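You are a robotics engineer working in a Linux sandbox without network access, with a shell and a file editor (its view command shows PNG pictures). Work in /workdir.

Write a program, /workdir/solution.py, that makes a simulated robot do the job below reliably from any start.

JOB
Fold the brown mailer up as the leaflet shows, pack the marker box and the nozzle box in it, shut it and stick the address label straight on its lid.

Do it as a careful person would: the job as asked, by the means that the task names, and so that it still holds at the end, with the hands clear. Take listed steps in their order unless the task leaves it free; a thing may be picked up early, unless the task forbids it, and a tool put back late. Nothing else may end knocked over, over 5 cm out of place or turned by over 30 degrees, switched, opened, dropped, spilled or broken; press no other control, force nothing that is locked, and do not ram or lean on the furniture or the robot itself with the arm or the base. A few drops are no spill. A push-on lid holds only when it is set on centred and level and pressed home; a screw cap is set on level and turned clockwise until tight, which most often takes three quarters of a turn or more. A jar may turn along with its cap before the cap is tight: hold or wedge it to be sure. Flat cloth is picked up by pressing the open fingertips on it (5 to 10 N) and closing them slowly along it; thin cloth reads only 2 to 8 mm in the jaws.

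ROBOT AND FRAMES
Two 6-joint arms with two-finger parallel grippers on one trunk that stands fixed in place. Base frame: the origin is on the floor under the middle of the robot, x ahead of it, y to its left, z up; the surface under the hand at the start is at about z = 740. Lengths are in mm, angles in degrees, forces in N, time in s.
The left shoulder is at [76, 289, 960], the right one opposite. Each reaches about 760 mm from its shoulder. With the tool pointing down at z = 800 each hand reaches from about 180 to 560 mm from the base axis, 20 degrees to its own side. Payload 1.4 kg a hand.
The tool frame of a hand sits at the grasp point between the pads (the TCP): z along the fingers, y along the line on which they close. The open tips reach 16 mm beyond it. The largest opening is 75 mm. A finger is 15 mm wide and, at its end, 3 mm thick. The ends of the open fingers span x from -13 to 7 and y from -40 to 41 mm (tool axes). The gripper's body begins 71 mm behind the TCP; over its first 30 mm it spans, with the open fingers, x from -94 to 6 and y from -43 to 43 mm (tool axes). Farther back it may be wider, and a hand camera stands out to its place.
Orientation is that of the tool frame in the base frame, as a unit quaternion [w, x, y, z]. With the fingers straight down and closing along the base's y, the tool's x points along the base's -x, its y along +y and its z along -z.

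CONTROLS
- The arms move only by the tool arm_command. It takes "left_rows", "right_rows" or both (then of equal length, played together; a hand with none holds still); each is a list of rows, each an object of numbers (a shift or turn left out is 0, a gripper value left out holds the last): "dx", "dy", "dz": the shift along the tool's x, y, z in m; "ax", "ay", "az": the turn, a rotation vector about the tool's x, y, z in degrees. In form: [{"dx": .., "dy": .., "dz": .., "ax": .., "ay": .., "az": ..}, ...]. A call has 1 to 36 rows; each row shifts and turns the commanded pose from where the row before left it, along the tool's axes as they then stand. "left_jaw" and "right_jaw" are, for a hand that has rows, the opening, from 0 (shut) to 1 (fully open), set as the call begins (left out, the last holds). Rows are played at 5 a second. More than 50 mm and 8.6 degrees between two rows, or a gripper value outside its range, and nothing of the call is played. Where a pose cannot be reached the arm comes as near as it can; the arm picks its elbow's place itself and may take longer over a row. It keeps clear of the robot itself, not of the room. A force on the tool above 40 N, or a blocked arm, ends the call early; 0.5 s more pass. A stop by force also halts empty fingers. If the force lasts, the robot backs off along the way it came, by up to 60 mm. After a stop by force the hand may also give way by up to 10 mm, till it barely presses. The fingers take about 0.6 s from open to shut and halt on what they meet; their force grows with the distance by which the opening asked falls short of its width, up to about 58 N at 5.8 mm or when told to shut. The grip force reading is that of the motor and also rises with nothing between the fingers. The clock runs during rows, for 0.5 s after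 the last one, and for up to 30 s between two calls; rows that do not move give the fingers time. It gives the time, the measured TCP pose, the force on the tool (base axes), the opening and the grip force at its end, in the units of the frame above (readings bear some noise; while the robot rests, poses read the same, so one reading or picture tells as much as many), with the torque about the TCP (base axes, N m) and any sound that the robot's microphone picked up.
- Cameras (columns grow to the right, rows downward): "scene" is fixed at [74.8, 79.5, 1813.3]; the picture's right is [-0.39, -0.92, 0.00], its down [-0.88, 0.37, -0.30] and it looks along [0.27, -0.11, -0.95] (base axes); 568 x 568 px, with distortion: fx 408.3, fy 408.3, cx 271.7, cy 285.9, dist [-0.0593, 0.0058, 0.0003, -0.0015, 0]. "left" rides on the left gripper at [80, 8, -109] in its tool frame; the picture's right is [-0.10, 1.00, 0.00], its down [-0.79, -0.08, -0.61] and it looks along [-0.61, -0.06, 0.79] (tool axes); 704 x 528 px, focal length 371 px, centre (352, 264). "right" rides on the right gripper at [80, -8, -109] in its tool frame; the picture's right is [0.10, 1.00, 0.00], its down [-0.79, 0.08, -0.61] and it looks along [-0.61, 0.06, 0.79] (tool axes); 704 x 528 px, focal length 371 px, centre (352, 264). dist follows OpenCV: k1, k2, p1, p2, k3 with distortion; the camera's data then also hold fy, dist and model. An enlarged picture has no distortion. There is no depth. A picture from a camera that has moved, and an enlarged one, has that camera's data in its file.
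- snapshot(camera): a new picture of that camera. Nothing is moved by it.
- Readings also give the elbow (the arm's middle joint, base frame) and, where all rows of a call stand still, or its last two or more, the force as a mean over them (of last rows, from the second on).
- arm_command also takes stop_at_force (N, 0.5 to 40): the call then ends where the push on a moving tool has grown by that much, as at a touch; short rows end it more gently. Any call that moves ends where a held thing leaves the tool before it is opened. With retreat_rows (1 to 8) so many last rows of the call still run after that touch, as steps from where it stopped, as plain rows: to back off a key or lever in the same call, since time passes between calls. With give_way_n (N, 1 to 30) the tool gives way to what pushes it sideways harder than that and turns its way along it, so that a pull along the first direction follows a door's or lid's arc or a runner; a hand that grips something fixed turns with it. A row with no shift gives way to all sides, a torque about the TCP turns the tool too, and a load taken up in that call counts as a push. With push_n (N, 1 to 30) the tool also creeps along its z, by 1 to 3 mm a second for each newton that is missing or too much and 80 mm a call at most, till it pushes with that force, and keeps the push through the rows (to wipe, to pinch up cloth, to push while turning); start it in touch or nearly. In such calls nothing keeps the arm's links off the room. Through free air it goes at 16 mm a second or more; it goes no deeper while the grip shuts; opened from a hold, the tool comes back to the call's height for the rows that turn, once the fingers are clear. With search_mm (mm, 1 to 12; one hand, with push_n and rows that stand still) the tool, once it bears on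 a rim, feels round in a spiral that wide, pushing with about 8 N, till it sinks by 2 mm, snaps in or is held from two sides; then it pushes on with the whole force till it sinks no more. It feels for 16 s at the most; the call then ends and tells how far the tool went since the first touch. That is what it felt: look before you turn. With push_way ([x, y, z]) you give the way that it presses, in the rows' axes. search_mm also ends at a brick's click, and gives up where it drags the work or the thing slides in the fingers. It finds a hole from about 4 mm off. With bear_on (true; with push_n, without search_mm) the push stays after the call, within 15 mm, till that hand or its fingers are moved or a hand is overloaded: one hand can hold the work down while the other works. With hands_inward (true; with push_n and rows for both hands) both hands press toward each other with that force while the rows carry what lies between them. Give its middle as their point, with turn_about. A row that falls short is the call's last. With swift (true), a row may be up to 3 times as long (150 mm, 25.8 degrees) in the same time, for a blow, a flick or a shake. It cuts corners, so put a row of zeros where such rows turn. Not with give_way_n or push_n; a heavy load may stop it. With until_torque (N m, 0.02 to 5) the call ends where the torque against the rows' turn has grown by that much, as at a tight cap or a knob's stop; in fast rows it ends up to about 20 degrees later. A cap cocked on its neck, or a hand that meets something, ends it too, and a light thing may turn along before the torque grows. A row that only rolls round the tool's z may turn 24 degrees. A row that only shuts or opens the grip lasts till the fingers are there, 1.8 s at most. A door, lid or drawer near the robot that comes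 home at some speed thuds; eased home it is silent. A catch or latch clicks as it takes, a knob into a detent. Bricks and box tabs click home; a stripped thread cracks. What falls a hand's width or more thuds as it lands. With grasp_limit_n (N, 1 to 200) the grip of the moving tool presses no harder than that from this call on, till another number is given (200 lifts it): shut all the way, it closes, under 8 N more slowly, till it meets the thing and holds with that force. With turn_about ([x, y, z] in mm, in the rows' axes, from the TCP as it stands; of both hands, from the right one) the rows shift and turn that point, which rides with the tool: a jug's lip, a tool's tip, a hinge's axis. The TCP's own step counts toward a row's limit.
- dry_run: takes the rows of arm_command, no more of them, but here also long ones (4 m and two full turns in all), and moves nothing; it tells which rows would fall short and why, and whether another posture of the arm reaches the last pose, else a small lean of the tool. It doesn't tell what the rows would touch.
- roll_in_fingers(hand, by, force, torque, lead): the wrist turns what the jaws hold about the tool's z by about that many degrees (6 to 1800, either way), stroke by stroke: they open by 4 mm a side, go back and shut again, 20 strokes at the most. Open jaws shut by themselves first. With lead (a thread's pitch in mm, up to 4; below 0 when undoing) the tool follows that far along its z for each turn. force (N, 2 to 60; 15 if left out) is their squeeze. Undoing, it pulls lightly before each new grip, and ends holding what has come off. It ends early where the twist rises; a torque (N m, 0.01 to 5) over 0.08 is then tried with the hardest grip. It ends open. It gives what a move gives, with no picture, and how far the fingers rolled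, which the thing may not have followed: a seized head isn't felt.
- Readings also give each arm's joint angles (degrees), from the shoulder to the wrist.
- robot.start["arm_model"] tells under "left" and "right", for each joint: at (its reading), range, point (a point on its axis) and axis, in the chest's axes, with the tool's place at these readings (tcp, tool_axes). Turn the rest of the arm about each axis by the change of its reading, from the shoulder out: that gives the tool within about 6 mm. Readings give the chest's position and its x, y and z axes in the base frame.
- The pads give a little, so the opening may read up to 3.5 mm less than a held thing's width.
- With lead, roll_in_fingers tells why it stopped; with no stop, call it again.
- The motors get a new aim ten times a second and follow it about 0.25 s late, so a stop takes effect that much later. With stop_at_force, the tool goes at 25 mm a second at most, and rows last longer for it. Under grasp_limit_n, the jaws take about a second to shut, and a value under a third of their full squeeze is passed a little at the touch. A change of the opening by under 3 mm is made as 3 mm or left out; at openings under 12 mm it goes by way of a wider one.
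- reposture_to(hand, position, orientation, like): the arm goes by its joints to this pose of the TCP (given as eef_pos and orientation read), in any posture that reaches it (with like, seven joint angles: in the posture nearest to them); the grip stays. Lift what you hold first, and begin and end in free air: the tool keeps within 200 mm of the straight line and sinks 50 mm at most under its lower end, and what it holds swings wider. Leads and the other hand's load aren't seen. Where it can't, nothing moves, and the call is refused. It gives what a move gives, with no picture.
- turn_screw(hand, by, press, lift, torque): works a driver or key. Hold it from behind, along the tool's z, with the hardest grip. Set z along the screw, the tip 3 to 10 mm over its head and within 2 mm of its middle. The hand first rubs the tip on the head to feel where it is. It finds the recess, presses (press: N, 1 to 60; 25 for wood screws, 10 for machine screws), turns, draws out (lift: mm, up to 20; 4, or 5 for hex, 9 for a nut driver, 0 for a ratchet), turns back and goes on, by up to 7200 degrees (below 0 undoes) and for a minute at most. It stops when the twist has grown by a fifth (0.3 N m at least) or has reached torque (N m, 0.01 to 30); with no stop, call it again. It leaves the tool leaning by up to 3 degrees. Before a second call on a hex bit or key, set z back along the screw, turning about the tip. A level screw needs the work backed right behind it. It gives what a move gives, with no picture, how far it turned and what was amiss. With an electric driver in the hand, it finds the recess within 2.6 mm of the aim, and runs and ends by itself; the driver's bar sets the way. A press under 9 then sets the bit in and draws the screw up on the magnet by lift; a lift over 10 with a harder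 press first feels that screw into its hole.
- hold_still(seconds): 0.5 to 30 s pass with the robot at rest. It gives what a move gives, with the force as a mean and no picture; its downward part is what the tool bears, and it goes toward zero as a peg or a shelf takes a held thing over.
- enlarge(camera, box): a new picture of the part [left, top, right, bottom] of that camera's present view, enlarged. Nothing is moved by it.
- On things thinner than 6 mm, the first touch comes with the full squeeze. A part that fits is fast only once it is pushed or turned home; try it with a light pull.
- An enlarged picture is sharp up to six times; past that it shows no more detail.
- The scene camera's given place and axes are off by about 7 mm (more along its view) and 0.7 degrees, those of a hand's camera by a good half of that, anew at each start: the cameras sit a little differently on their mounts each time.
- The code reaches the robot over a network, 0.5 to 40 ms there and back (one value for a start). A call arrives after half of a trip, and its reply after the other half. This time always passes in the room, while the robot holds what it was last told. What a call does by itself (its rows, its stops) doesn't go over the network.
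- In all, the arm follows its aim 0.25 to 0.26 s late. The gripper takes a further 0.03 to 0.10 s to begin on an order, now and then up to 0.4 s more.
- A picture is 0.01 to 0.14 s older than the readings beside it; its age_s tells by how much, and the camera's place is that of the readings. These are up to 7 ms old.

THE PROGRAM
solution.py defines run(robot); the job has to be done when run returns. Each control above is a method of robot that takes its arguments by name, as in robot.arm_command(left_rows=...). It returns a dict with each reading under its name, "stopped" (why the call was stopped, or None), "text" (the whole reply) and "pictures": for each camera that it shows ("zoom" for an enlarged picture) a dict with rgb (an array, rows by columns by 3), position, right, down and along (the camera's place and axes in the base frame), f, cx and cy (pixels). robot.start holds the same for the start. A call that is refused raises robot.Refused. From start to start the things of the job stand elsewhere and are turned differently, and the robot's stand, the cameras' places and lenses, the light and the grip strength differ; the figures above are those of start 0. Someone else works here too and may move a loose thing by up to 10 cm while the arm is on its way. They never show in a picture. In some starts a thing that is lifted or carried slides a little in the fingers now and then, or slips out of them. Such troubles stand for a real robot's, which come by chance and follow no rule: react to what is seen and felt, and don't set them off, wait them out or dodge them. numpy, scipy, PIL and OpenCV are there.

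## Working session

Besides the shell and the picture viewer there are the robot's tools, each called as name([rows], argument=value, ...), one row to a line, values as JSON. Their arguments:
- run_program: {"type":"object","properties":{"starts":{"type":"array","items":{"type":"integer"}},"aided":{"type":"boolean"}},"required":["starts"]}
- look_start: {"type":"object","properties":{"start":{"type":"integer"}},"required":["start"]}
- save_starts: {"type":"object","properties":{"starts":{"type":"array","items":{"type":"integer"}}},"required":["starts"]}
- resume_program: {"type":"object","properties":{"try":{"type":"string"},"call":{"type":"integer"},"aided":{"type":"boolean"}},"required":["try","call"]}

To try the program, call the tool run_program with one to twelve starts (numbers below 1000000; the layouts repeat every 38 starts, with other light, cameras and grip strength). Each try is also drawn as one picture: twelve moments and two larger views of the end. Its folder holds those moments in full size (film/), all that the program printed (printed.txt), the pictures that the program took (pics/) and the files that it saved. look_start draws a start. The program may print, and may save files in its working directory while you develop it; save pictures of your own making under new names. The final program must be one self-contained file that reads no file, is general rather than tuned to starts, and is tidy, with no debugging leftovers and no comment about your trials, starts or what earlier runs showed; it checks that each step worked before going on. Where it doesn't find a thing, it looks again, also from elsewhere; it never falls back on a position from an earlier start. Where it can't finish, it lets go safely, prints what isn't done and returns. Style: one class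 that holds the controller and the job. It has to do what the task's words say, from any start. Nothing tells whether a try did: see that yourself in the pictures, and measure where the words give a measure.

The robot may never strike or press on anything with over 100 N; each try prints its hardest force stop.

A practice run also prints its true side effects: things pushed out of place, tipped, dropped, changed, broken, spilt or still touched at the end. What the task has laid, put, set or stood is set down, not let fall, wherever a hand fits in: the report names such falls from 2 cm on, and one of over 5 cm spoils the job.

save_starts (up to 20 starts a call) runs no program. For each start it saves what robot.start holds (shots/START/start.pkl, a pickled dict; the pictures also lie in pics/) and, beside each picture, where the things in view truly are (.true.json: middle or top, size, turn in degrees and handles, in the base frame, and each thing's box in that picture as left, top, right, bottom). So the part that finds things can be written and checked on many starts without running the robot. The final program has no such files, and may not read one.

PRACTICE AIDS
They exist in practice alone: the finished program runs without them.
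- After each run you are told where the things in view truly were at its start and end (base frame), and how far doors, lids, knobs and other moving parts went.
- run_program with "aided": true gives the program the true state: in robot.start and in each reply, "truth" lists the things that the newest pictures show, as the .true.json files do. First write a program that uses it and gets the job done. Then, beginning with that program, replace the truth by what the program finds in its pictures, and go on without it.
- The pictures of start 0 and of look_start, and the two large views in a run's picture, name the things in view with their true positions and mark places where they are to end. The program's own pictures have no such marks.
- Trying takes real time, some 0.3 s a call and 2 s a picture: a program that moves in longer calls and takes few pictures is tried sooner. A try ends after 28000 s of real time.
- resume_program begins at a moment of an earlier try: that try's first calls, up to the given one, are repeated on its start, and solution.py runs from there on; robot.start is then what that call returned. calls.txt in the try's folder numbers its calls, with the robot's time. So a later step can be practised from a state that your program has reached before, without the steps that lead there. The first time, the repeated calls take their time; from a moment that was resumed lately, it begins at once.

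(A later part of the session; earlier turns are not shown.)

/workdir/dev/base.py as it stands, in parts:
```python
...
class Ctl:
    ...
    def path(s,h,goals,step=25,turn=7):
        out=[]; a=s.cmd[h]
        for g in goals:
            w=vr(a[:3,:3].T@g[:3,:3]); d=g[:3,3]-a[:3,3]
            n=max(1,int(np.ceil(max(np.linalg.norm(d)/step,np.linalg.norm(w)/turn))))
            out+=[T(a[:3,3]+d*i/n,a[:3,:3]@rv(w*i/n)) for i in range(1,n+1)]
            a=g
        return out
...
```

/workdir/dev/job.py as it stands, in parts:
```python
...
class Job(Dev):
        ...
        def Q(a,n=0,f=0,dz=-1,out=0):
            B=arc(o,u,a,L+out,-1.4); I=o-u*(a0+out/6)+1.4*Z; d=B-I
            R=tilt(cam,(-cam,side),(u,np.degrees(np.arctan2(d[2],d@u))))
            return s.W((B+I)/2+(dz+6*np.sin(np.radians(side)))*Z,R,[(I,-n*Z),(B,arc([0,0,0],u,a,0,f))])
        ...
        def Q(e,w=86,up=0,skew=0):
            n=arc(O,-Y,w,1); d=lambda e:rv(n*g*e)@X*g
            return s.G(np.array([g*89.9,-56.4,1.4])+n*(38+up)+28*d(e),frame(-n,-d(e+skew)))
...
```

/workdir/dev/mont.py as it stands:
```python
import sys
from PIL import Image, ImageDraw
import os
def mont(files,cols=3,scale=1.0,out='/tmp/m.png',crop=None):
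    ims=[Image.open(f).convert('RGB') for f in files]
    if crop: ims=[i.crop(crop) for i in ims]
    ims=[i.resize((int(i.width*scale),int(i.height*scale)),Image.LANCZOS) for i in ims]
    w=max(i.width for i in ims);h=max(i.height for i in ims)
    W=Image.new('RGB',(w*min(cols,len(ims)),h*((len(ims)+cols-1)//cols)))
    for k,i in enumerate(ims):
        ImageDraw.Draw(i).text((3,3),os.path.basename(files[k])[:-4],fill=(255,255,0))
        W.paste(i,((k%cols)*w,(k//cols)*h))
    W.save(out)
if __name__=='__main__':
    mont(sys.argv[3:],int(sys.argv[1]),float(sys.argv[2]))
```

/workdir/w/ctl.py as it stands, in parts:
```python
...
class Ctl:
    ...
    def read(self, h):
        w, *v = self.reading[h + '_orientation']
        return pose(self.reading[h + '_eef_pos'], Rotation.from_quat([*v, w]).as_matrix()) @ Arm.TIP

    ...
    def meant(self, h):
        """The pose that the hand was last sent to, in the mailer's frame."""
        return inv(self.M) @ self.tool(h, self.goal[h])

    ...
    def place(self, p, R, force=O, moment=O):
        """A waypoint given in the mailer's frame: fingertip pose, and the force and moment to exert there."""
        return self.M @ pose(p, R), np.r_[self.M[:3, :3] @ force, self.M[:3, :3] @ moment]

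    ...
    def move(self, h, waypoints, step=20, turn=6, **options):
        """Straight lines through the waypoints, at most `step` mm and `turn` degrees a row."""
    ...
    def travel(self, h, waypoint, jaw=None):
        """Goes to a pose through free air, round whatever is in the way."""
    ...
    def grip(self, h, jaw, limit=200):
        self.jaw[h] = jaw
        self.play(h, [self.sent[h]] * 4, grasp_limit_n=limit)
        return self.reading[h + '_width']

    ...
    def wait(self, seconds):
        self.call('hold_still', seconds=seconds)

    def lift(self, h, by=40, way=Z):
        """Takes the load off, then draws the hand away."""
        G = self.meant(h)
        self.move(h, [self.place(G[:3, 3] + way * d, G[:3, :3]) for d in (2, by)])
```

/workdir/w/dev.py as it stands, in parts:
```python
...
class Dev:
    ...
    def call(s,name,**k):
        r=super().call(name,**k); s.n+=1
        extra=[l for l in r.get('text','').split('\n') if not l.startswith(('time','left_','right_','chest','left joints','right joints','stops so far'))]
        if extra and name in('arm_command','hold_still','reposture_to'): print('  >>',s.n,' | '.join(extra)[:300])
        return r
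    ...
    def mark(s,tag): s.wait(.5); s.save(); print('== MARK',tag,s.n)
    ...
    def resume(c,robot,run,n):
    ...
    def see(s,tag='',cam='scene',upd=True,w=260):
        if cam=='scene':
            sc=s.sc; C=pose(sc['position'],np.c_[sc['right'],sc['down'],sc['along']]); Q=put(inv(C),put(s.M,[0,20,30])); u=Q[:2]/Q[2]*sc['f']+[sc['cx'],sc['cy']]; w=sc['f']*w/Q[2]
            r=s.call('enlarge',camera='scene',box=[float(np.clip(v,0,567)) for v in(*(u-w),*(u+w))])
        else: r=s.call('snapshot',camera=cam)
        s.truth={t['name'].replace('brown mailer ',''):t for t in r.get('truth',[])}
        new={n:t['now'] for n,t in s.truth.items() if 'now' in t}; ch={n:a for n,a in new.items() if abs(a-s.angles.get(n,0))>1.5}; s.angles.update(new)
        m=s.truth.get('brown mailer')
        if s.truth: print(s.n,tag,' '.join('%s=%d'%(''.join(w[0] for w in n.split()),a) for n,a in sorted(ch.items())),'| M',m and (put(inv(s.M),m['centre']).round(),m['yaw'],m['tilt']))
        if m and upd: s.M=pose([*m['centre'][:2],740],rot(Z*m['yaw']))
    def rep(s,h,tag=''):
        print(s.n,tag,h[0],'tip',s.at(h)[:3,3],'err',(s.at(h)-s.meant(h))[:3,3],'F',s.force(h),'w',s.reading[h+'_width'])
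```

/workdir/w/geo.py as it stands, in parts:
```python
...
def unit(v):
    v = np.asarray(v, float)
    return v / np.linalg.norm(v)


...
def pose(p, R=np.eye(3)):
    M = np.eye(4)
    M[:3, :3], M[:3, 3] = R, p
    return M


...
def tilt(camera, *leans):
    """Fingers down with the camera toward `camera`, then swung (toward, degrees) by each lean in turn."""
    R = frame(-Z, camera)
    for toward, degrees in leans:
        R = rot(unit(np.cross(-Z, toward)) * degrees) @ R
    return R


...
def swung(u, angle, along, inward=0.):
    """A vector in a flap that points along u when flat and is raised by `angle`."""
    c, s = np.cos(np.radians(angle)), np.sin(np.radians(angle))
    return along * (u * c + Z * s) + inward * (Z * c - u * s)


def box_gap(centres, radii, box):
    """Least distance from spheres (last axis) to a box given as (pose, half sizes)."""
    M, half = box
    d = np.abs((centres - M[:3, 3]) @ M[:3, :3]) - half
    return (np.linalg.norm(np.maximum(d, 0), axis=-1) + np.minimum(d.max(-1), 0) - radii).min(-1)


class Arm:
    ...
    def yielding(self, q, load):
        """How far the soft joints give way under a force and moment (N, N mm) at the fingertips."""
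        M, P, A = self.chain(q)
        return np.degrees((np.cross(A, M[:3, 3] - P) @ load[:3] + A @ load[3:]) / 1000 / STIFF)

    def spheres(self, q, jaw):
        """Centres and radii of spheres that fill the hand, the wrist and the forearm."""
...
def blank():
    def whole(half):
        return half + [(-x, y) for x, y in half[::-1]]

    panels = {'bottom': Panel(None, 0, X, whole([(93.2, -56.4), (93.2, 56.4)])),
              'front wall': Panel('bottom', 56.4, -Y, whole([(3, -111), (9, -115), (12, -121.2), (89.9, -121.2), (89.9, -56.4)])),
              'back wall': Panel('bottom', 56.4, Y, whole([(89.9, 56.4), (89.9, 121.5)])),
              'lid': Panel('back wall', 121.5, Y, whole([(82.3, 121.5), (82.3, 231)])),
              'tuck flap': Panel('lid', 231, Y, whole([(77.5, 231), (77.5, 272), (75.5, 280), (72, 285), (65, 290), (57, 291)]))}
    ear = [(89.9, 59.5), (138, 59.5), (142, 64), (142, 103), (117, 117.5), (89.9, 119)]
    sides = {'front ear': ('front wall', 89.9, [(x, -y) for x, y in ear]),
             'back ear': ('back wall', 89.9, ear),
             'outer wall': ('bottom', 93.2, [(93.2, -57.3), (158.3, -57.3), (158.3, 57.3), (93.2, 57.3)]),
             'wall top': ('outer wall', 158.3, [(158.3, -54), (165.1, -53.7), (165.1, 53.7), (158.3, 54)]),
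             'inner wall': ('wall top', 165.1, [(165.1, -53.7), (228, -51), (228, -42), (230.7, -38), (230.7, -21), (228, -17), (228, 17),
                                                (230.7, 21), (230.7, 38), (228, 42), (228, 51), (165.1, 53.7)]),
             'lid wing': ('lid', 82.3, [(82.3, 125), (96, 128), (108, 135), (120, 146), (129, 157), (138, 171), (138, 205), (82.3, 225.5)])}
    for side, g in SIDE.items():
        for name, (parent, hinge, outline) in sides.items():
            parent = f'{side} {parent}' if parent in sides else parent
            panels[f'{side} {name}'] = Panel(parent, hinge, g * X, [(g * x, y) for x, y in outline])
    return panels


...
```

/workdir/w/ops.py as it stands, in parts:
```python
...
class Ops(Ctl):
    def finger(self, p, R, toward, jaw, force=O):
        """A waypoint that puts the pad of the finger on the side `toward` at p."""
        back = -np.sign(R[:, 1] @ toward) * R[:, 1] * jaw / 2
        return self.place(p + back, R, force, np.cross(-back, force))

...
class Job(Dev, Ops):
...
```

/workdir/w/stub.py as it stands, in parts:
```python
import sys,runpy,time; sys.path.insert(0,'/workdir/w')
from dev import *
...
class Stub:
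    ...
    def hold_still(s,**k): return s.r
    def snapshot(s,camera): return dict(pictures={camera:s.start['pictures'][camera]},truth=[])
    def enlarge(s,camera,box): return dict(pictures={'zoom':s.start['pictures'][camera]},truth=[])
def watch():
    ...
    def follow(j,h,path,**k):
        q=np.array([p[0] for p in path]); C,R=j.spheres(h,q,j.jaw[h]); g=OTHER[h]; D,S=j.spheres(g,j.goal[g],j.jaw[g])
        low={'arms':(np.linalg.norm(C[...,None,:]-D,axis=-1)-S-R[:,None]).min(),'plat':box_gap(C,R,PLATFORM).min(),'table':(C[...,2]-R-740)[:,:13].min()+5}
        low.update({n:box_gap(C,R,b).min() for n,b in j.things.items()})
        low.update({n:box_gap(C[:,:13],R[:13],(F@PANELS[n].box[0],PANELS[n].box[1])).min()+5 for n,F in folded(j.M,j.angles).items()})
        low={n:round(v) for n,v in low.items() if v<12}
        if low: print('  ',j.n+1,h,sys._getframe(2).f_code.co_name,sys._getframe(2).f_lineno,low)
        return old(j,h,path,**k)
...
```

View /tmp/m.png

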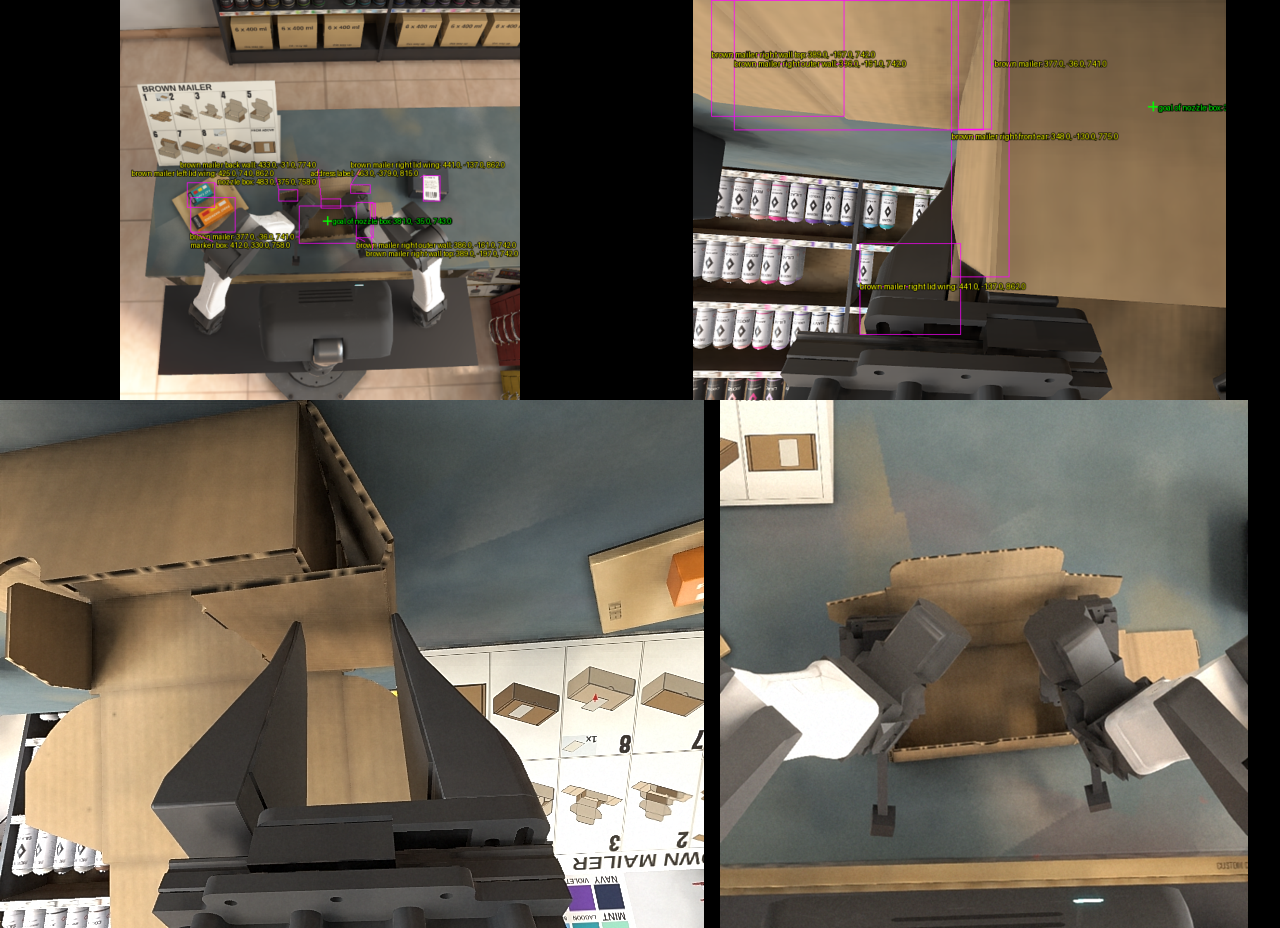

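```bash
cd /workdir; cat > solution.py <<'E'
import sys; sys.path.insert(0,'/workdir/w')
from ops import *
def run(robot):
    s=Job.resume(robot,'041_start35',347); s.see()
    h='left'; u=-X; y=3; jaw=50
    hinge = 93.2 * u + y * Y + MID * Z
    def way(p, lean, force=O, jaw=jaw, side=36):
        return s.finger(p, tilt(-Y, (Y, side), (-u, lean)), -u, jaw, force)
    def show(t):
        s.rep(h,t); s.see(upd=False); print('    ',[s.angles['left '+n] for n in ('outer wall','wall top','inner wall')],s.reading['left_grip_force'])
    top = hinge + 65 * Z - 3 * u
    s.move(h,[way(top + swung(u, a, r, -4), 20, swung(u, a, 0, 3)) for a,r in ((105,42), (130,40), (155,32))]+[way(top-20*u+8*Z,14,-2*Z),way(top-16*u+4*Z,10,-3*Z)],8); show('over')
    s.move(h,[way(top-16*u-4*Z,8,-5*Z)],4); show('near')
    s.move(h,[way(top-17*u-10*Z,6,-5*Z)],4); show('near'); s.wait(5); s.mark('near')
    s.move(h,[way(hinge-28*u+45*Z,4,-3*Z),way(hinge-30*u+32*Z,2,-3*Z)],4); show('down')
    for w in (32,24,19,15,11.5,8):
        s.jaw[h]=w; s.move(h,[way(hinge-(max(w,10)-2)*u+(22+w/3)*Z,0,-2*Z,max(w,10))]*3,5); show('jaw %d'%w)
    s.mark('end')
E
```

```text
(no output)
```

resume_program(try="041_start35", call=347, aided=true)

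```text
start 35: the program ran to its end; ended at 620 s after 24 calls; force stops 0; side effects: parcel right back ear is still touched; parcel left side is still touched; parcel left inner is still touched; picture: runs/043_start35/film.png
truly, at the start (base frame, mm): brown mailer middle [408.0, -31.0, 741.0], turned -90.0 degrees; marker box middle [412.0, 330.0, 758.0], turned 32.0 degrees; brown mailer inside top [412.0, -31.0, 743.0], turned -90.0 degrees; nozzle box middle [483.0, 375.0, 758.0], turned 32.0 degrees; address label middle [463.0, -379.0, 815.0], turned -95.0 degrees; brown mailer right front ear middle [321.0, -147.0, 741.0], turned to -0.0 degrees (shut 90.0, open 0.0); brown mailer front wall middle [319.0, -32.0, 741.0], turned to 0.0 degrees (shut 90.0, open 0.0); brown mailer right outer wall middle [408.0, -157.0, 741.0], turned to -0.0 degrees (shut 90.0, open 0.0); brown mailer right wall top middle [409.0, -193.0, 741.0], turned to 0.0 degrees (shut 90.0, open 0.0); brown mailer right inner wall middle [409.0, -228.0, 741.0], turned to 0.0 degrees (shut 90.0, open 0.0); brown mailer left front ear middle [320.0, 83.0, 741.0], turned to -0.0 degrees (shut 90.0, open 0.0); brown mailer left wall top middle [407.0, 131.0, 741.0], turned to 0.0 degrees (shut 90.0, open 0.0); brown mailer left inner wall middle [407.0, 166.0, 741.0], turned to 0.0 degrees (shut 90.0, open 0.0); brown mailer left outer wall middle [407.0, 95.0, 741.0], turned to -0.0 degrees (shut 90.0, open 0.0); brown mailer right back ear middle [496.0, -146.0, 741.0], turned to 0.0 degrees (shut 90.0, open 0.0); brown mailer back wall middle [497.0, -31.0, 741.0], turned to -0.0 degrees (shut 90.0, open 0.0)
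truly, at the end (base frame, mm): brown mailer middle [375.0, -39.0, 741.0], turned -84.0 degrees; marker box middle [412.0, 330.0, 758.0], turned 32.0 degrees; brown mailer inside top [379.0, -38.0, 743.0], turned -84.0 degrees; nozzle box middle [483.0, 375.0, 758.0], turned 32.0 degrees; address label middle [463.0, -379.0, 815.0], turned -95.0 degrees; brown mailer left inner wall middle [367.0, 48.0, 777.0], turned to 111.9 degrees (shut 90.0, open 0.0); brown mailer left outer wall middle [366.0, 54.0, 774.0], turned to 90.0 degrees (shut 90.0, open 0.0); brown mailer right back ear middle [415.0, -124.0, 773.0], turned to 91.6 degrees (shut 90.0, open 0.0); brown mailer left wall top middle [366.0, 51.0, 808.0], turned to 68.1 degrees (shut 90.0, open 0.0); brown mailer left front ear middle [332.0, 47.0, 775.0], turned to 89.6 degrees (shut 90.0, open 0.0); brown mailer right front ear middle [350.0, -134.0, 775.0], turned to 85.7 degrees (shut 90.0, open 0.0); brown mailer right outer wall middle [388.0, -164.0, 742.0], turned to 0.1 degrees (shut 90.0, open 0.0); brown mailer right wall top middle [392.0, -200.0, 742.0], turned to -0.6 degrees (shut 90.0, open 0.0); brown mailer right lid wing middle [442.0, -139.0, 862.0], turned to 0.3 degrees (shut 90.0, open 0.0); brown mailer back wall middle [431.0, -33.0, 774.0], turned to 90.3 degrees (shut 90.0, open 0.0); brown mailer left lid wing middle [420.0, 72.0, 862.0], turned to 0.1 degrees (shut 90.0, open 0.0)
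truly, parts that move: brown mailer right front ear turns from 90 (shut) to 0 (open) degrees: -0 at the start, -0 to 85.7 on the way, 85.7 at the end; brown mailer front wall turns from 90 (shut) to 0 (open) degrees: 0 at the start, 0 to 82.6 on the way, 82.2 at the end; brown mailer right outer wall turns from 90 (shut) to 0 (open) degrees: -0 at the start, -0 to 0.2 on the way, 0.1 at the end; brown mailer right wall top turns from 90 (shut) to 0 (open) degrees: 0 at the start, -0.6 to 0 on the way, -0.6 at the end; brown mailer right inner wall turns from 90 (shut) to 0 (open) degrees: 0 at the start, 0 to 0.6 on the way, 0.6 at the end; brown mailer left front ear turns from 90 (shut) to 0 (open) degrees: -0 at the start, -0 to 113.5 on the way, 89.6 at the end; brown mailer left wall top turns from 90 (shut) to 0 (open) degrees: 0 at the start, 0 to 94.4 on the way, 68.1 at the end; brown mailer left inner wall turns from 90 (shut) to 0 (open) degrees: 0 at the start, -1.4 to 111.9 on the way, 111.9 at the end
348   | M (array([ 5., -5.,  1.]), -85.0, 0)
349 over l tip [-93.1   3.   66.8] err [ 5.7 -0.   0.7] F [-2.2 -1.3  4.3] w 50.0
350  liw=13 low=78 lwt=86 | M (array([0., 0., 1.]), -84.0, 0)
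     [78.7, 86.5, 13.0] 0.5
351 near l tip [-89.    3.5  64.1] err [9.9 0.5 5.2] F [-1.  -1.5  7.6] w 50.1
352  lfe=97 liw=15 low=83 | M (array([0., 0., 1.]), -84.0, 0)
     [83.2, 85.0, 15.2] 1.1
353 near l tip [-82.8   4.2  60.5] err [15.3  1.2  6.8] F [-0.2 -2.1  6.8] w 50.1
354  lfe=113 low=89 | M (array([0., 0., 1.]), -84.0, 0)
     [89.8, 83.6, 15.9] 1.3
== MARK near 356
357 down l tip [-71.   11.7  44.2] err [17.2  8.7 11.7] F [-1.4 -1.   5.1] w 50.0
358  lfe=107 liw=65 lwt=56 | M (array([-1.,  0.,  1.]), -84.0, 0)
     [90.4, 56.4, 65.2] 1.3
359 jaw 32 l tip [-79.2   2.8  32. ] err [-0.  -0.2 -2.1] F [-2.4  0.4  0.8] w 32.2
360  lfe=89 liw=58 low=88 lwt=91 | M (array([0., 0., 1.]), -84.0, 0)
     [88.7, 91.4, 58.2] 1.2
361 jaw 24 l tip [-83.5   3.5  29.2] err [-0.3  0.5 -2.2] F [2.1 1.2 1. ] w 24.3
362  liw=65 lwt=94 | M (array([0., 0., 1.]), -84.0, 0)
     [89.8, 94.4, 65.3] 0.8
363 jaw 19 l tip [-85.    3.9  29.8] err [0.6 0.9 0.1] F [1.4 0.3 1.5] w 20.8
364  liw=74 lwt=89 | M (array([0., 0., 1.]), -84.0, 0)
     [90.0, 89.1, 74.2] 12.9
365 jaw 15 l tip [-85.8   3.5  30.2] err [1.8 0.5 1.8] F [1.2 0.2 1.5] w 17.4
366  liw=88 lwt=79 | M (array([0., 0., 1.]), -84.0, 0)
     [90.4, 79.0, 88.3] 19.0
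367 jaw 11 l tip [-87.1   3.8  30.5] err [2.3 0.8 3.3] F [0.2 0.4 3.3] w 14.2
368  liw=98 lwt=72 | M (array([0., 0., 1.]), -84.0, 0)
     [90.4, 72.6, 98.9] 19.6
369 jaw 8 l tip [-89.9   4.2  29.9] err [0.3 1.2 3.9] F [ 0.3 -0.6  5.2] w 8.6
370  liw=111 lwt=68 | M (array([ 1., -0.,  1.]), -84.0, 0)
     [90.0, 68.1, 111.9] 32.4
== MARK end 371
```

```bash
cd /workdir; cat > solution.py <<'E'
import sys; sys.path.insert(0,'/workdir/w')
from ops import *
def run(robot):
    s=Job.resume(robot,'043_start35',371); s.see()
    s.grip('right',20); s.lift('right',60,-s.meant('right')[:3,2])
    s.travel('right',s.place([75,-20,95],tilt(unit([1,-.15,0]))),0)
    def look(P,w=60):
        p=s.call('snapshot',camera='right')['pictures']['right']; C=pose(p['position'],np.c_[p['right'],p['down'],p['along']]); Q=put(inv(C),put(s.M,P)); u=Q[:2]/Q[2]*p['f']+[p['cx'],p['cy']]
        s.call('enlarge',camera='right',box=[float(v) for v in (u[0]-w*1.33,u[1]-w,u[0]+w*1.33,u[1]+w)])
    look([-87,0,20]); s.see(); s.mark('looking')
    s.grip('left',0,5); s.see(); s.rep('left')
    s.grip('left',13); s.see(); s.rep('left'); look([-87,0,20])
    s.grip('left',0,6); s.see(); s.rep('left')
    s.grip('left',0,12); s.see(); s.rep('left')
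    s.grip('left',0,18); s.see(); s.rep('left')
E
python w/stub.py 35
```

```text
   374 right lift 191 {'front wall': 6, 'right front ear': 9}
   375 right run 6 {'arms': -4}
== MARK looking 379
end 0.5s
```

resume_program(try="043_start35", call=371, aided=true)

```text
start 35: the program crashed; ended at 631 s after 4 calls; force stops 0; side effects: parcel left side is still touched; parcel left inner is still touched; picture: runs/044_start35/film.png
truly, at the start (base frame, mm): brown mailer middle [408.0, -31.0, 741.0], turned -90.0 degrees; marker box middle [412.0, 330.0, 758.0], turned 32.0 degrees; brown mailer inside top [412.0, -31.0, 743.0], turned -90.0 degrees; nozzle box middle [483.0, 375.0, 758.0], turned 32.0 degrees; address label middle [463.0, -379.0, 815.0], turned -95.0 degrees; brown mailer right front ear middle [321.0, -147.0, 741.0], turned to -0.0 degrees (shut 90.0, open 0.0); brown mailer front wall middle [319.0, -32.0, 741.0], turned to 0.0 degrees (shut 90.0, open 0.0); brown mailer right outer wall middle [408.0, -157.0, 741.0], turned to -0.0 degrees (shut 90.0, open 0.0); brown mailer right wall top middle [409.0, -193.0, 741.0], turned to 0.0 degrees (shut 90.0, open 0.0); brown mailer right inner wall middle [409.0, -228.0, 741.0], turned to 0.0 degrees (shut 90.0, open 0.0); brown mailer left front ear middle [320.0, 83.0, 741.0], turned to -0.0 degrees (shut 90.0, open 0.0); brown mailer left wall top middle [407.0, 131.0, 741.0], turned to 0.0 degrees (shut 90.0, open 0.0); brown mailer left inner wall middle [407.0, 166.0, 741.0], turned to 0.0 degrees (shut 90.0, open 0.0); brown mailer left outer wall middle [407.0, 95.0, 741.0], turned to -0.0 degrees (shut 90.0, open 0.0); brown mailer right back ear middle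 [496.0, -146.0, 741.0], turned to 0.0 degrees (shut 90.0, open 0.0); brown mailer back wall middle [497.0, -31.0, 741.0], turned to -0.0 degrees (shut 90.0, open 0.0)
truly, at the end (base frame, mm): brown mailer middle [375.0, -39.0, 742.0], turned -85.0 degrees; marker box middle [412.0, 330.0, 758.0], turned 32.0 degrees; brown mailer inside top [379.0, -39.0, 743.0], turned -85.0 degrees; nozzle box middle [483.0, 375.0, 758.0], turned 32.0 degrees; address label middle [463.0, -379.0, 815.0], turned -95.0 degrees; brown mailer left inner wall middle [367.0, 48.0, 777.0], turned to 111.4 degrees (shut 90.0, open 0.0); brown mailer left outer wall middle [366.0, 54.0, 774.0], turned to 90.0 degrees (shut 90.0, open 0.0); brown mailer left wall top middle [367.0, 51.0, 808.0], turned to 68.6 degrees (shut 90.0, open 0.0); brown mailer right lid wing middle [446.0, -138.0, 862.0], turned to 0.3 degrees (shut 90.0, open 0.0); brown mailer right front ear middle [349.0, -134.0, 776.0], turned to 85.6 degrees (shut 90.0, open 0.0); brown mailer left lid wing middle [427.0, 73.0, 861.0], turned to 0.1 degrees (shut 90.0, open 0.0); brown mailer right back ear middle [416.0, -127.0, 774.0], turned to 86.0 degrees (shut 90.0, open 0.0); brown mailer front wall middle [315.0, -44.0, 774.0], turned to 84.1 degrees (shut 90.0, open 0.0); brown mailer back wall middle [433.0, -33.0, 774.0], turned to 87.5 degrees (shut 90.0, open 0.0); brown mailer lid middle [436.0, -33.0, 862.0], turned to -0.0 degrees (shut 90.0, open 0.0); brown mailer right outer wall middle [387.0, -164.0, 742.0], turned to 0.4 degrees (shut 90.0, open 0.0)
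truly, parts that move: brown mailer right front ear turns from 90 (shut) to 0 (open) degrees: -0 at the start, -0 to 85.8 on the way, 85.6 at the end; brown mailer front wall turns from 90 (shut) to 0 (open) degrees: 0 at the start, 0 to 86.3 on the way, 84.1 at the end; brown mailer right outer wall turns from 90 (shut) to 0 (open) degrees: -0 at the start, -0 to 0.5 on the way, 0.4 at the end; brown mailer right wall top turns from 90 (shut) to 0 (open) degrees: 0 at the start, -0.6 to 0 on the way, -0.6 at the end; brown mailer right inner wall turns from 90 (shut) to 0 (open) degrees: 0 at the start, 0 to 0.6 on the way, 0.5 at the end; brown mailer left front ear turns from 90 (shut) to 0 (open) degrees: -0 at the start, -0 to -0 on the way, -0 at the end; brown mailer left wall top turns from 90 (shut) to 0 (open) degrees: 0 at the start, 0 to 94.4 on the way, 68.6 at the end; brown mailer left inner wall turns from 90 (shut) to 0 (open) degrees: 0 at the start, 0 to 111.9 on the way, 111.4 at the end
372   | M (array([ 1., -0.,  1.]), -84.0, 0)
  >> 375 right hand out of reach, approached as far as the arm can: row 36 (row 36: the arm would meet the other arm; short by 6.0 mm and 1.0 degrees) | the left forearm leant on something, up to 5 N
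Traceback (most recent call last):
  File "solution.py", line 6, in run
    s.travel('right',s.place([75,-20,95],tilt(unit([1,-.15,0]))),0)
    ~~~~~~~~^^^^^^^^^^^^^^^^^^^^^^^^^^^^^^^^^^^^^^^^^^^^^^^^^^^^^^^
  File "/workdir/w/ctl.py", line 166, in travel
    self.follow(h, [(q, np.zeros(6)) for q in np.array([np.interp(marks, run, joint) for joint in path.T]).T])
    ~~~~~~~~~~~^^^^^^^^^^^^^^^^^^^^^^^^^^^^^^^^^^^^^^^^^^^^^^^^^^^^^^^^^^^^^^^^^^^^^^^^^^^^^^^^^^^^^^^^^^^^^^^
  File "/workdir/w/ctl.py", line 138, in follow
    self.play(h, postures, **options)
    ~~~~~~~~~^^^^^^^^^^^^^^^^^^^^^^^^
  File "/workdir/w/ctl.py", line 127, in play
    raise Trouble(f"the {h} arm was stopped: {reply['stopped'] or 'out of reach'}")
ctl.Trouble: the right arm was stopped: out of reach
```

```bash
cd /workdir; sed -i 's/\[75,-20,95\]/[112,-25,100]/' solution.py; python w/stub.py 35
```

```text
   374 right lift 191 {'front wall': 6, 'right front ear': 9}
== MARK looking 379
end 0.3s
```

resume_program(try="043_start35", call=371, aided=true)

```text
start 35: the program ran to its end; ended at 638 s after 20 calls; force stops 0; side effects: parcel left side is still touched; parcel left inner is still touched; picture: runs/045_start35/film.png
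truly, at the start (base frame, mm): brown mailer middle [408.0, -31.0, 741.0], turned -90.0 degrees; marker box middle [412.0, 330.0, 758.0], turned 32.0 degrees; brown mailer inside top [412.0, -31.0, 743.0], turned -90.0 degrees; nozzle box middle [483.0, 375.0, 758.0], turned 32.0 degrees; address label middle [463.0, -379.0, 815.0], turned -95.0 degrees; brown mailer right front ear middle [321.0, -147.0, 741.0], turned to -0.0 degrees (shut 90.0, open 0.0); brown mailer front wall middle [319.0, -32.0, 741.0], turned to 0.0 degrees (shut 90.0, open 0.0); brown mailer right outer wall middle [408.0, -157.0, 741.0], turned to -0.0 degrees (shut 90.0, open 0.0); brown mailer right wall top middle [409.0, -193.0, 741.0], turned to 0.0 degrees (shut 90.0, open 0.0); brown mailer right inner wall middle [409.0, -228.0, 741.0], turned to 0.0 degrees (shut 90.0, open 0.0); brown mailer left front ear middle [320.0, 83.0, 741.0], turned to -0.0 degrees (shut 90.0, open 0.0); brown mailer left wall top middle [407.0, 131.0, 741.0], turned to 0.0 degrees (shut 90.0, open 0.0); brown mailer left inner wall middle [407.0, 166.0, 741.0], turned to 0.0 degrees (shut 90.0, open 0.0); brown mailer left outer wall middle [407.0, 95.0, 741.0], turned to -0.0 degrees (shut 90.0, open 0.0); brown mailer right back ear middle [496.0, -146.0, 741.0], turned to 0.0 degrees (shut 90.0, open 0.0); brown mailer back wall middle [497.0, -31.0, 741.0], turned to -0.0 degrees (shut 90.0, open 0.0)
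truly, at the end (base frame, mm): brown mailer middle [373.0, -38.0, 741.0], turned -85.0 degrees; marker box middle [412.0, 330.0, 758.0], turned 32.0 degrees; brown mailer inside top [377.0, -37.0, 743.0], turned -85.0 degrees; nozzle box middle [483.0, 375.0, 758.0], turned 32.0 degrees; address label middle [463.0, -379.0, 815.0], turned -95.0 degrees; brown mailer left inner wall middle [365.0, 49.0, 777.0], turned to 110.7 degrees (shut 90.0, open 0.0); brown mailer left outer wall middle [365.0, 55.0, 774.0], turned to 90.0 degrees (shut 90.0, open 0.0); brown mailer left wall top middle [365.0, 52.0, 808.0], turned to 69.3 degrees (shut 90.0, open 0.0); brown mailer left front ear middle [330.0, 49.0, 775.0], turned to 89.5 degrees (shut 90.0, open 0.0); brown mailer right front ear middle [347.0, -132.0, 775.0], turned to 85.9 degrees (shut 90.0, open 0.0); brown mailer right lid wing middle [456.0, -137.0, 860.0], turned to 0.3 degrees (shut 90.0, open 0.0); brown mailer right back ear middle [417.0, -126.0, 776.0], turned to 85.8 degrees (shut 90.0, open 0.0); brown mailer front wall middle [313.0, -43.0, 774.0], turned to 83.7 degrees (shut 90.0, open 0.0); brown mailer back wall middle [434.0, -32.0, 774.0], turned to 82.1 degrees (shut 90.0, open 0.0); brown mailer left lid wing middle [437.0, 75.0, 860.0], turned to 0.1 degrees (shut 90.0, open 0.0); brown mailer right outer wall middle [384.0, -163.0, 742.0], turned to 0.1 degrees (shut 90.0, open 0.0)
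truly, parts that move: brown mailer right front ear turns from 90 (shut) to 0 (open) degrees: -0 at the start, -0 to 86 on the way, 85.9 at the end; brown mailer front wall turns from 90 (shut) to 0 (open) degrees: 0 at the start, 0 to 84.2 on the way, 83.7 at the end; brown mailer right outer wall turns from 90 (shut) to 0 (open) degrees: -0 at the start, -0 to 0.5 on the way, 0.1 at the end; brown mailer right wall top turns from 90 (shut) to 0 (open) degrees: 0 at the start, -0.6 to 0 on the way, -0.6 at the end; brown mailer right inner wall turns from 90 (shut) to 0 (open) degrees: 0 at the start, 0 to 0.5 on the way, 0.5 at the end; brown mailer left front ear turns from 90 (shut) to 0 (open) degrees: -0 at the start, -0 to 89.6 on the way, 89.5 at the end; brown mailer left wall top turns from 90 (shut) to 0 (open) degrees: 0 at the start, 0 to 69.9 on the way, 69.3 at the end; brown mailer left inner wall turns from 90 (shut) to 0 (open) degrees: 0 at the start, 0 to 111.9 on the way, 110.7 at the end
372   | M (array([ 1., -0.,  1.]), -84.0, 0)
378  bw=87 fw=84 rbe=86 | M (array([ 0., -0.,  2.]), -85.0, 0)
== MARK looking 379
381   | M (array([0., 0., 2.]), -85.0, 0)
381  l tip [-90.9   4.4  30. ] err [0.3 1.4 3.9] F [ 0.2 -1.1  4.6] w 8.6
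383  bw=81 liw=105 | M (array([-2., -1.,  1.]), -85.0, 0)
383  l tip [-89.6   3.5  27.7] err [-0.5 -0.4  1.6] F [1.6 0.2 2.3] w 12.8
387  liw=110 | M (array([ 1., -1.,  2.]), -85.0, 0)
387  l tip [-91.1   4.2  27.2] err [-1.1 -0.7  1.2] F [ 0.8 -0.2  4. ] w 9.1
389   | M (array([ 0., -0.,  2.]), -85.0, 0)
389  l tip [-91.1   4.2  27.2] err [-1.1 -0.7  1.2] F [-0.  -0.3  3.4] w 9.1
391   | M (array([ 0., -0.,  1.]), -85.0, 0)
391  l tip [-91.2   4.4  27.3] err [-1.2 -0.6  1.2] F [-0.2 -0.4  4.8] w 8.6
```

```bash
cd /workdir; ls runs/045*/pics/; python dev/mont.py 2 0.9 $(ls runs/045*/pics/*.png | sed -n '2p;3p;8p;7p')
```

```text
436_zoom.json
436_zoom.png
440_right.json
440_right.png
441_zoom.json
441_zoom.png
442_zoom.json
442_zoom.png
445_zoom.json
445_zoom.png
447_zoom.json
447_zoom.png
448_right.json
448_right.png
449_zoom.json
449_zoom.png
451_zoom.json
451_zoom.png
453_zoom.json
453_zoom.png
455_zoom.json
455_zoom.png
```

View /tmp/m.png

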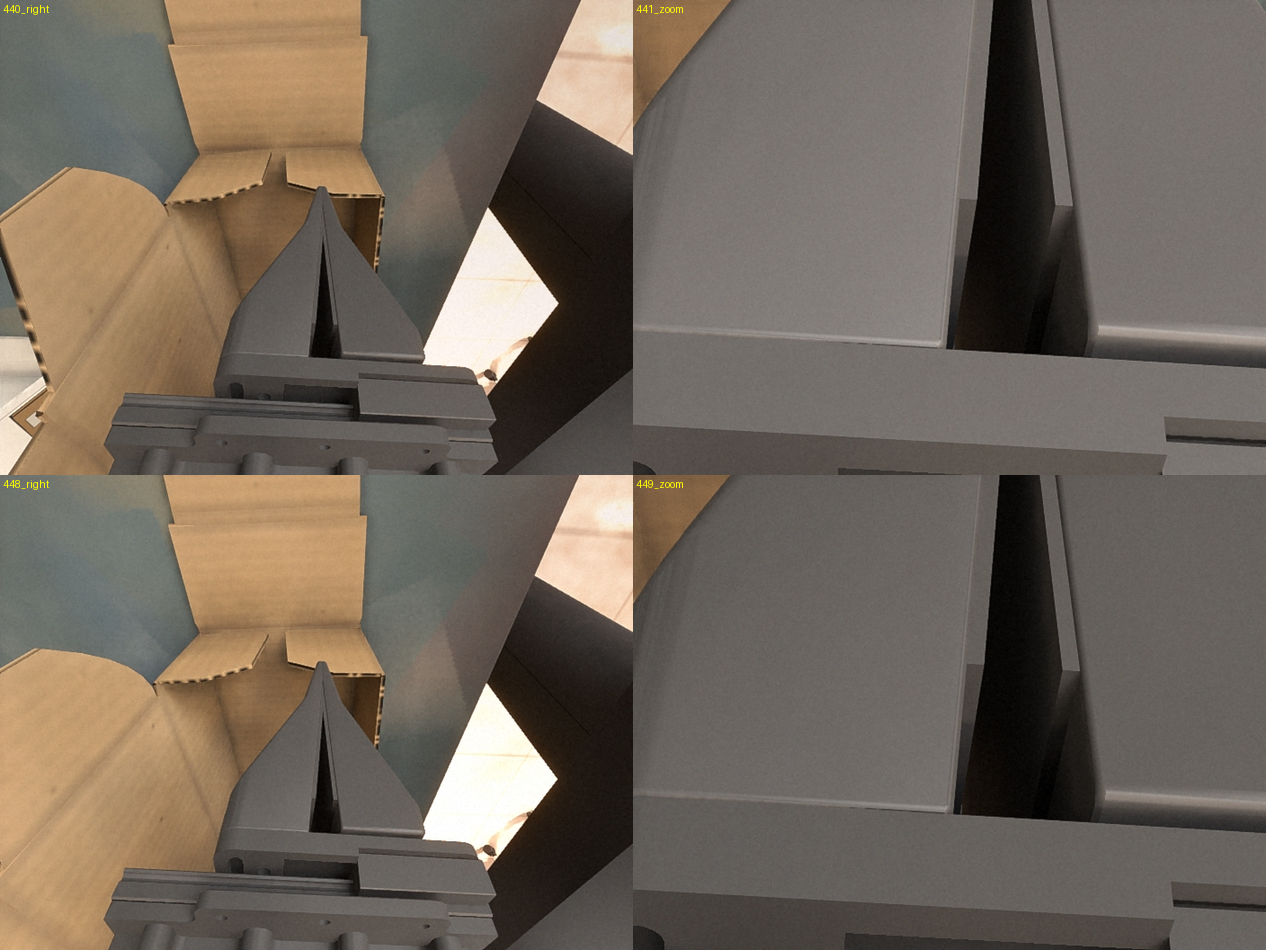

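```bash
cd /workdir; ls pics | head -30; for d in runs/00[0-4]*; do echo $d $(ls $d/pics/*.png 2>/dev/null | xargs -n1 basename | tr '\n' ' ' | cut -c1-300); done
```

```text
runs/003_start1 000_left.png 000_right.png 000_scene.png 001_zoom.png 002_zoom.png 003_zoom.png 004_zoom.png 005_zoom.png
runs/004_start5 000_left.png 000_right.png 000_scene.png 003_zoom.png 004_zoom.png 005_zoom.png 006_zoom.png 007_zoom.png 008_zoom.png 010_right.png 013_right.png
```

```bash
cd /workdir; python dev/mont.py 4 0.45 runs/003_start1/pics/00[1-5]_zoom.png runs/004_start5/pics/00[3-8]_zoom.png runs/004_start5/pics/010_right.png
```

```text
(no output)
```

View /tmp/m.png

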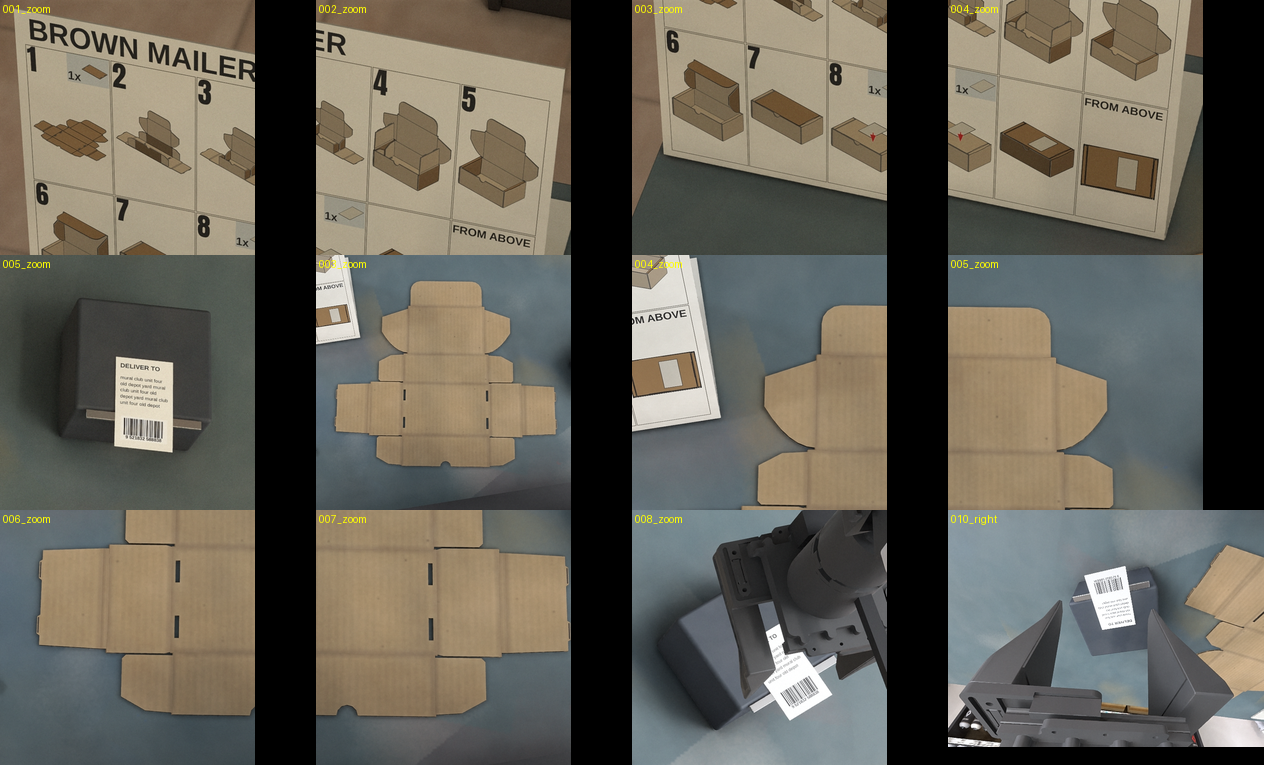

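```bash
cd /workdir; python - <<'E'
s=open('/workdir/w/stub.py').read()
s=s.replace("low={n:round(v) for n,v in low.items() if v<12}","qq=np.array([p[0]+j.arm[h].yielding(*p) for p in path]); C2,R2=j.arm[h].spheres(qq,j.jaw[h]); low['cmdplat']=box_gap(C2,R2,PLATFORM).min()\n        low={n:round(v) for n,v in low.items() if v<12}")
open('/workdir/w/stub.py','w').write(s)
E
cat > /tmp/t.py <<'E'
import sys; sys.path.insert(0,'/workdir/w')
from stub import *
from ops import *
r=Stub(35); s=Job.resume(r,'041_start35',354); h='left'; q=s.goal[h]
for f in (0,8,16,20,24):
    qq=q+s.arm[h].yielding(q,np.r_[0,0,-f,0,0,0]); C,R=s.arm[h].spheres(qq,9); g=box_gap(C[:,None],R[:,None],PLATFORM); i=g.argmin(); print(f,s.arm[h].fk(qq)[:3,3],i,len(R),C[i],g[i].round(),g[-7:].round())
E
python /tmp/t.py
```

```text
0 [378.6  50.9 769.9] 11 36 [232.1  54.2 828.6] 55.0 [160. 181. 121. 145. 177. 212. 252.]
8 [347.7  73.6 742.5] 11 36 [209.4  73.4 818.5] 40.0 [144. 165. 110. 134. 168. 205. 247.]
16 [315.2  97.9 720.7] 11 36 [186.9  92.3 812.6] 29.0 [130. 151.  98. 123. 159. 198. 243.]
20 [298.4 110.4 712. ] 11 36 [176.  101.6 811.2] 26.0 [124. 144.  92. 118. 154. 195. 240.]
24 [281.5 123.2 704.8] 11 36 [165.2 110.7 810.8] 23.0 [118. 139.  87. 113. 150. 191. 238.]
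```

```bash
cd /workdir; sed -i 's/^PLATFORM = .*/PLATFORM = pose([0, 0, 820]), np.array([160, 440, 74])/' w/geo.py; cat > solution.py <<'E'
import sys; sys.path.insert(0,'/workdir/w')
from ops import *
def run(robot):
    s=Job.resume(robot,'043_start35',371); s.see()
    h='left'; u=-X; R=tilt(-Y,(Y,38))
    def show(t):
        s.rep(h,t); s.see(upd=False); print('    ',[s.angles['left '+n] for n in ('outer wall','wall top','inner wall')],s.reading['left_grip_force'])
    def way(z,f=0,y=17): return s.place(90*u+y*Y+z*Z,R,-f*Z,np.cross(R@[6,0,-78],-f*Z))
    s.grip(h,14); show('open')
    s.move(h,[way(20),way(12,3)],5); show('touch')
    s.move(h,[way(11,12)],5); show('12')
    s.move(h,[way(11,20)],5); show('20')
    s.grip(h,0,7); show('g7')
    s.grip(h,0,15); show('g15')
    s.grip(h,0,30); show('g30')
    s.move(h,[way(10,28)],5); show('28')
    s.move(h,[way(12,0)],5); s.grip(h,30); show('open')
E
python w/stub.py 35 | grep -v '^     \['
```

```text
   375 left run 10 {'left front ear': 12, 'left wall top': 10, 'left inner wall': 11}
   377 left run 11 {'left front ear': 10, 'left wall top': 8, 'left inner wall': 10}
   379 left run 12 {'left front ear': 10, 'left wall top': 8, 'left inner wall': 10, 'cmdplat': 10}
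   387 left run 16 {'left front ear': 10, 'left outer wall': 11, 'left wall top': 8, 'left inner wall': 9, 'cmdplat': -7}
   389 left run 17 {'left front ear': 10, 'left outer wall': 11, 'left wall top': 8, 'left inner wall': 9, 'cmdplat': -5}
end 0.1s
```

```bash
cd /workdir; sed -i "s/way(10,28)/way(8,23)/" solution.py
```

```text
(no output)
```

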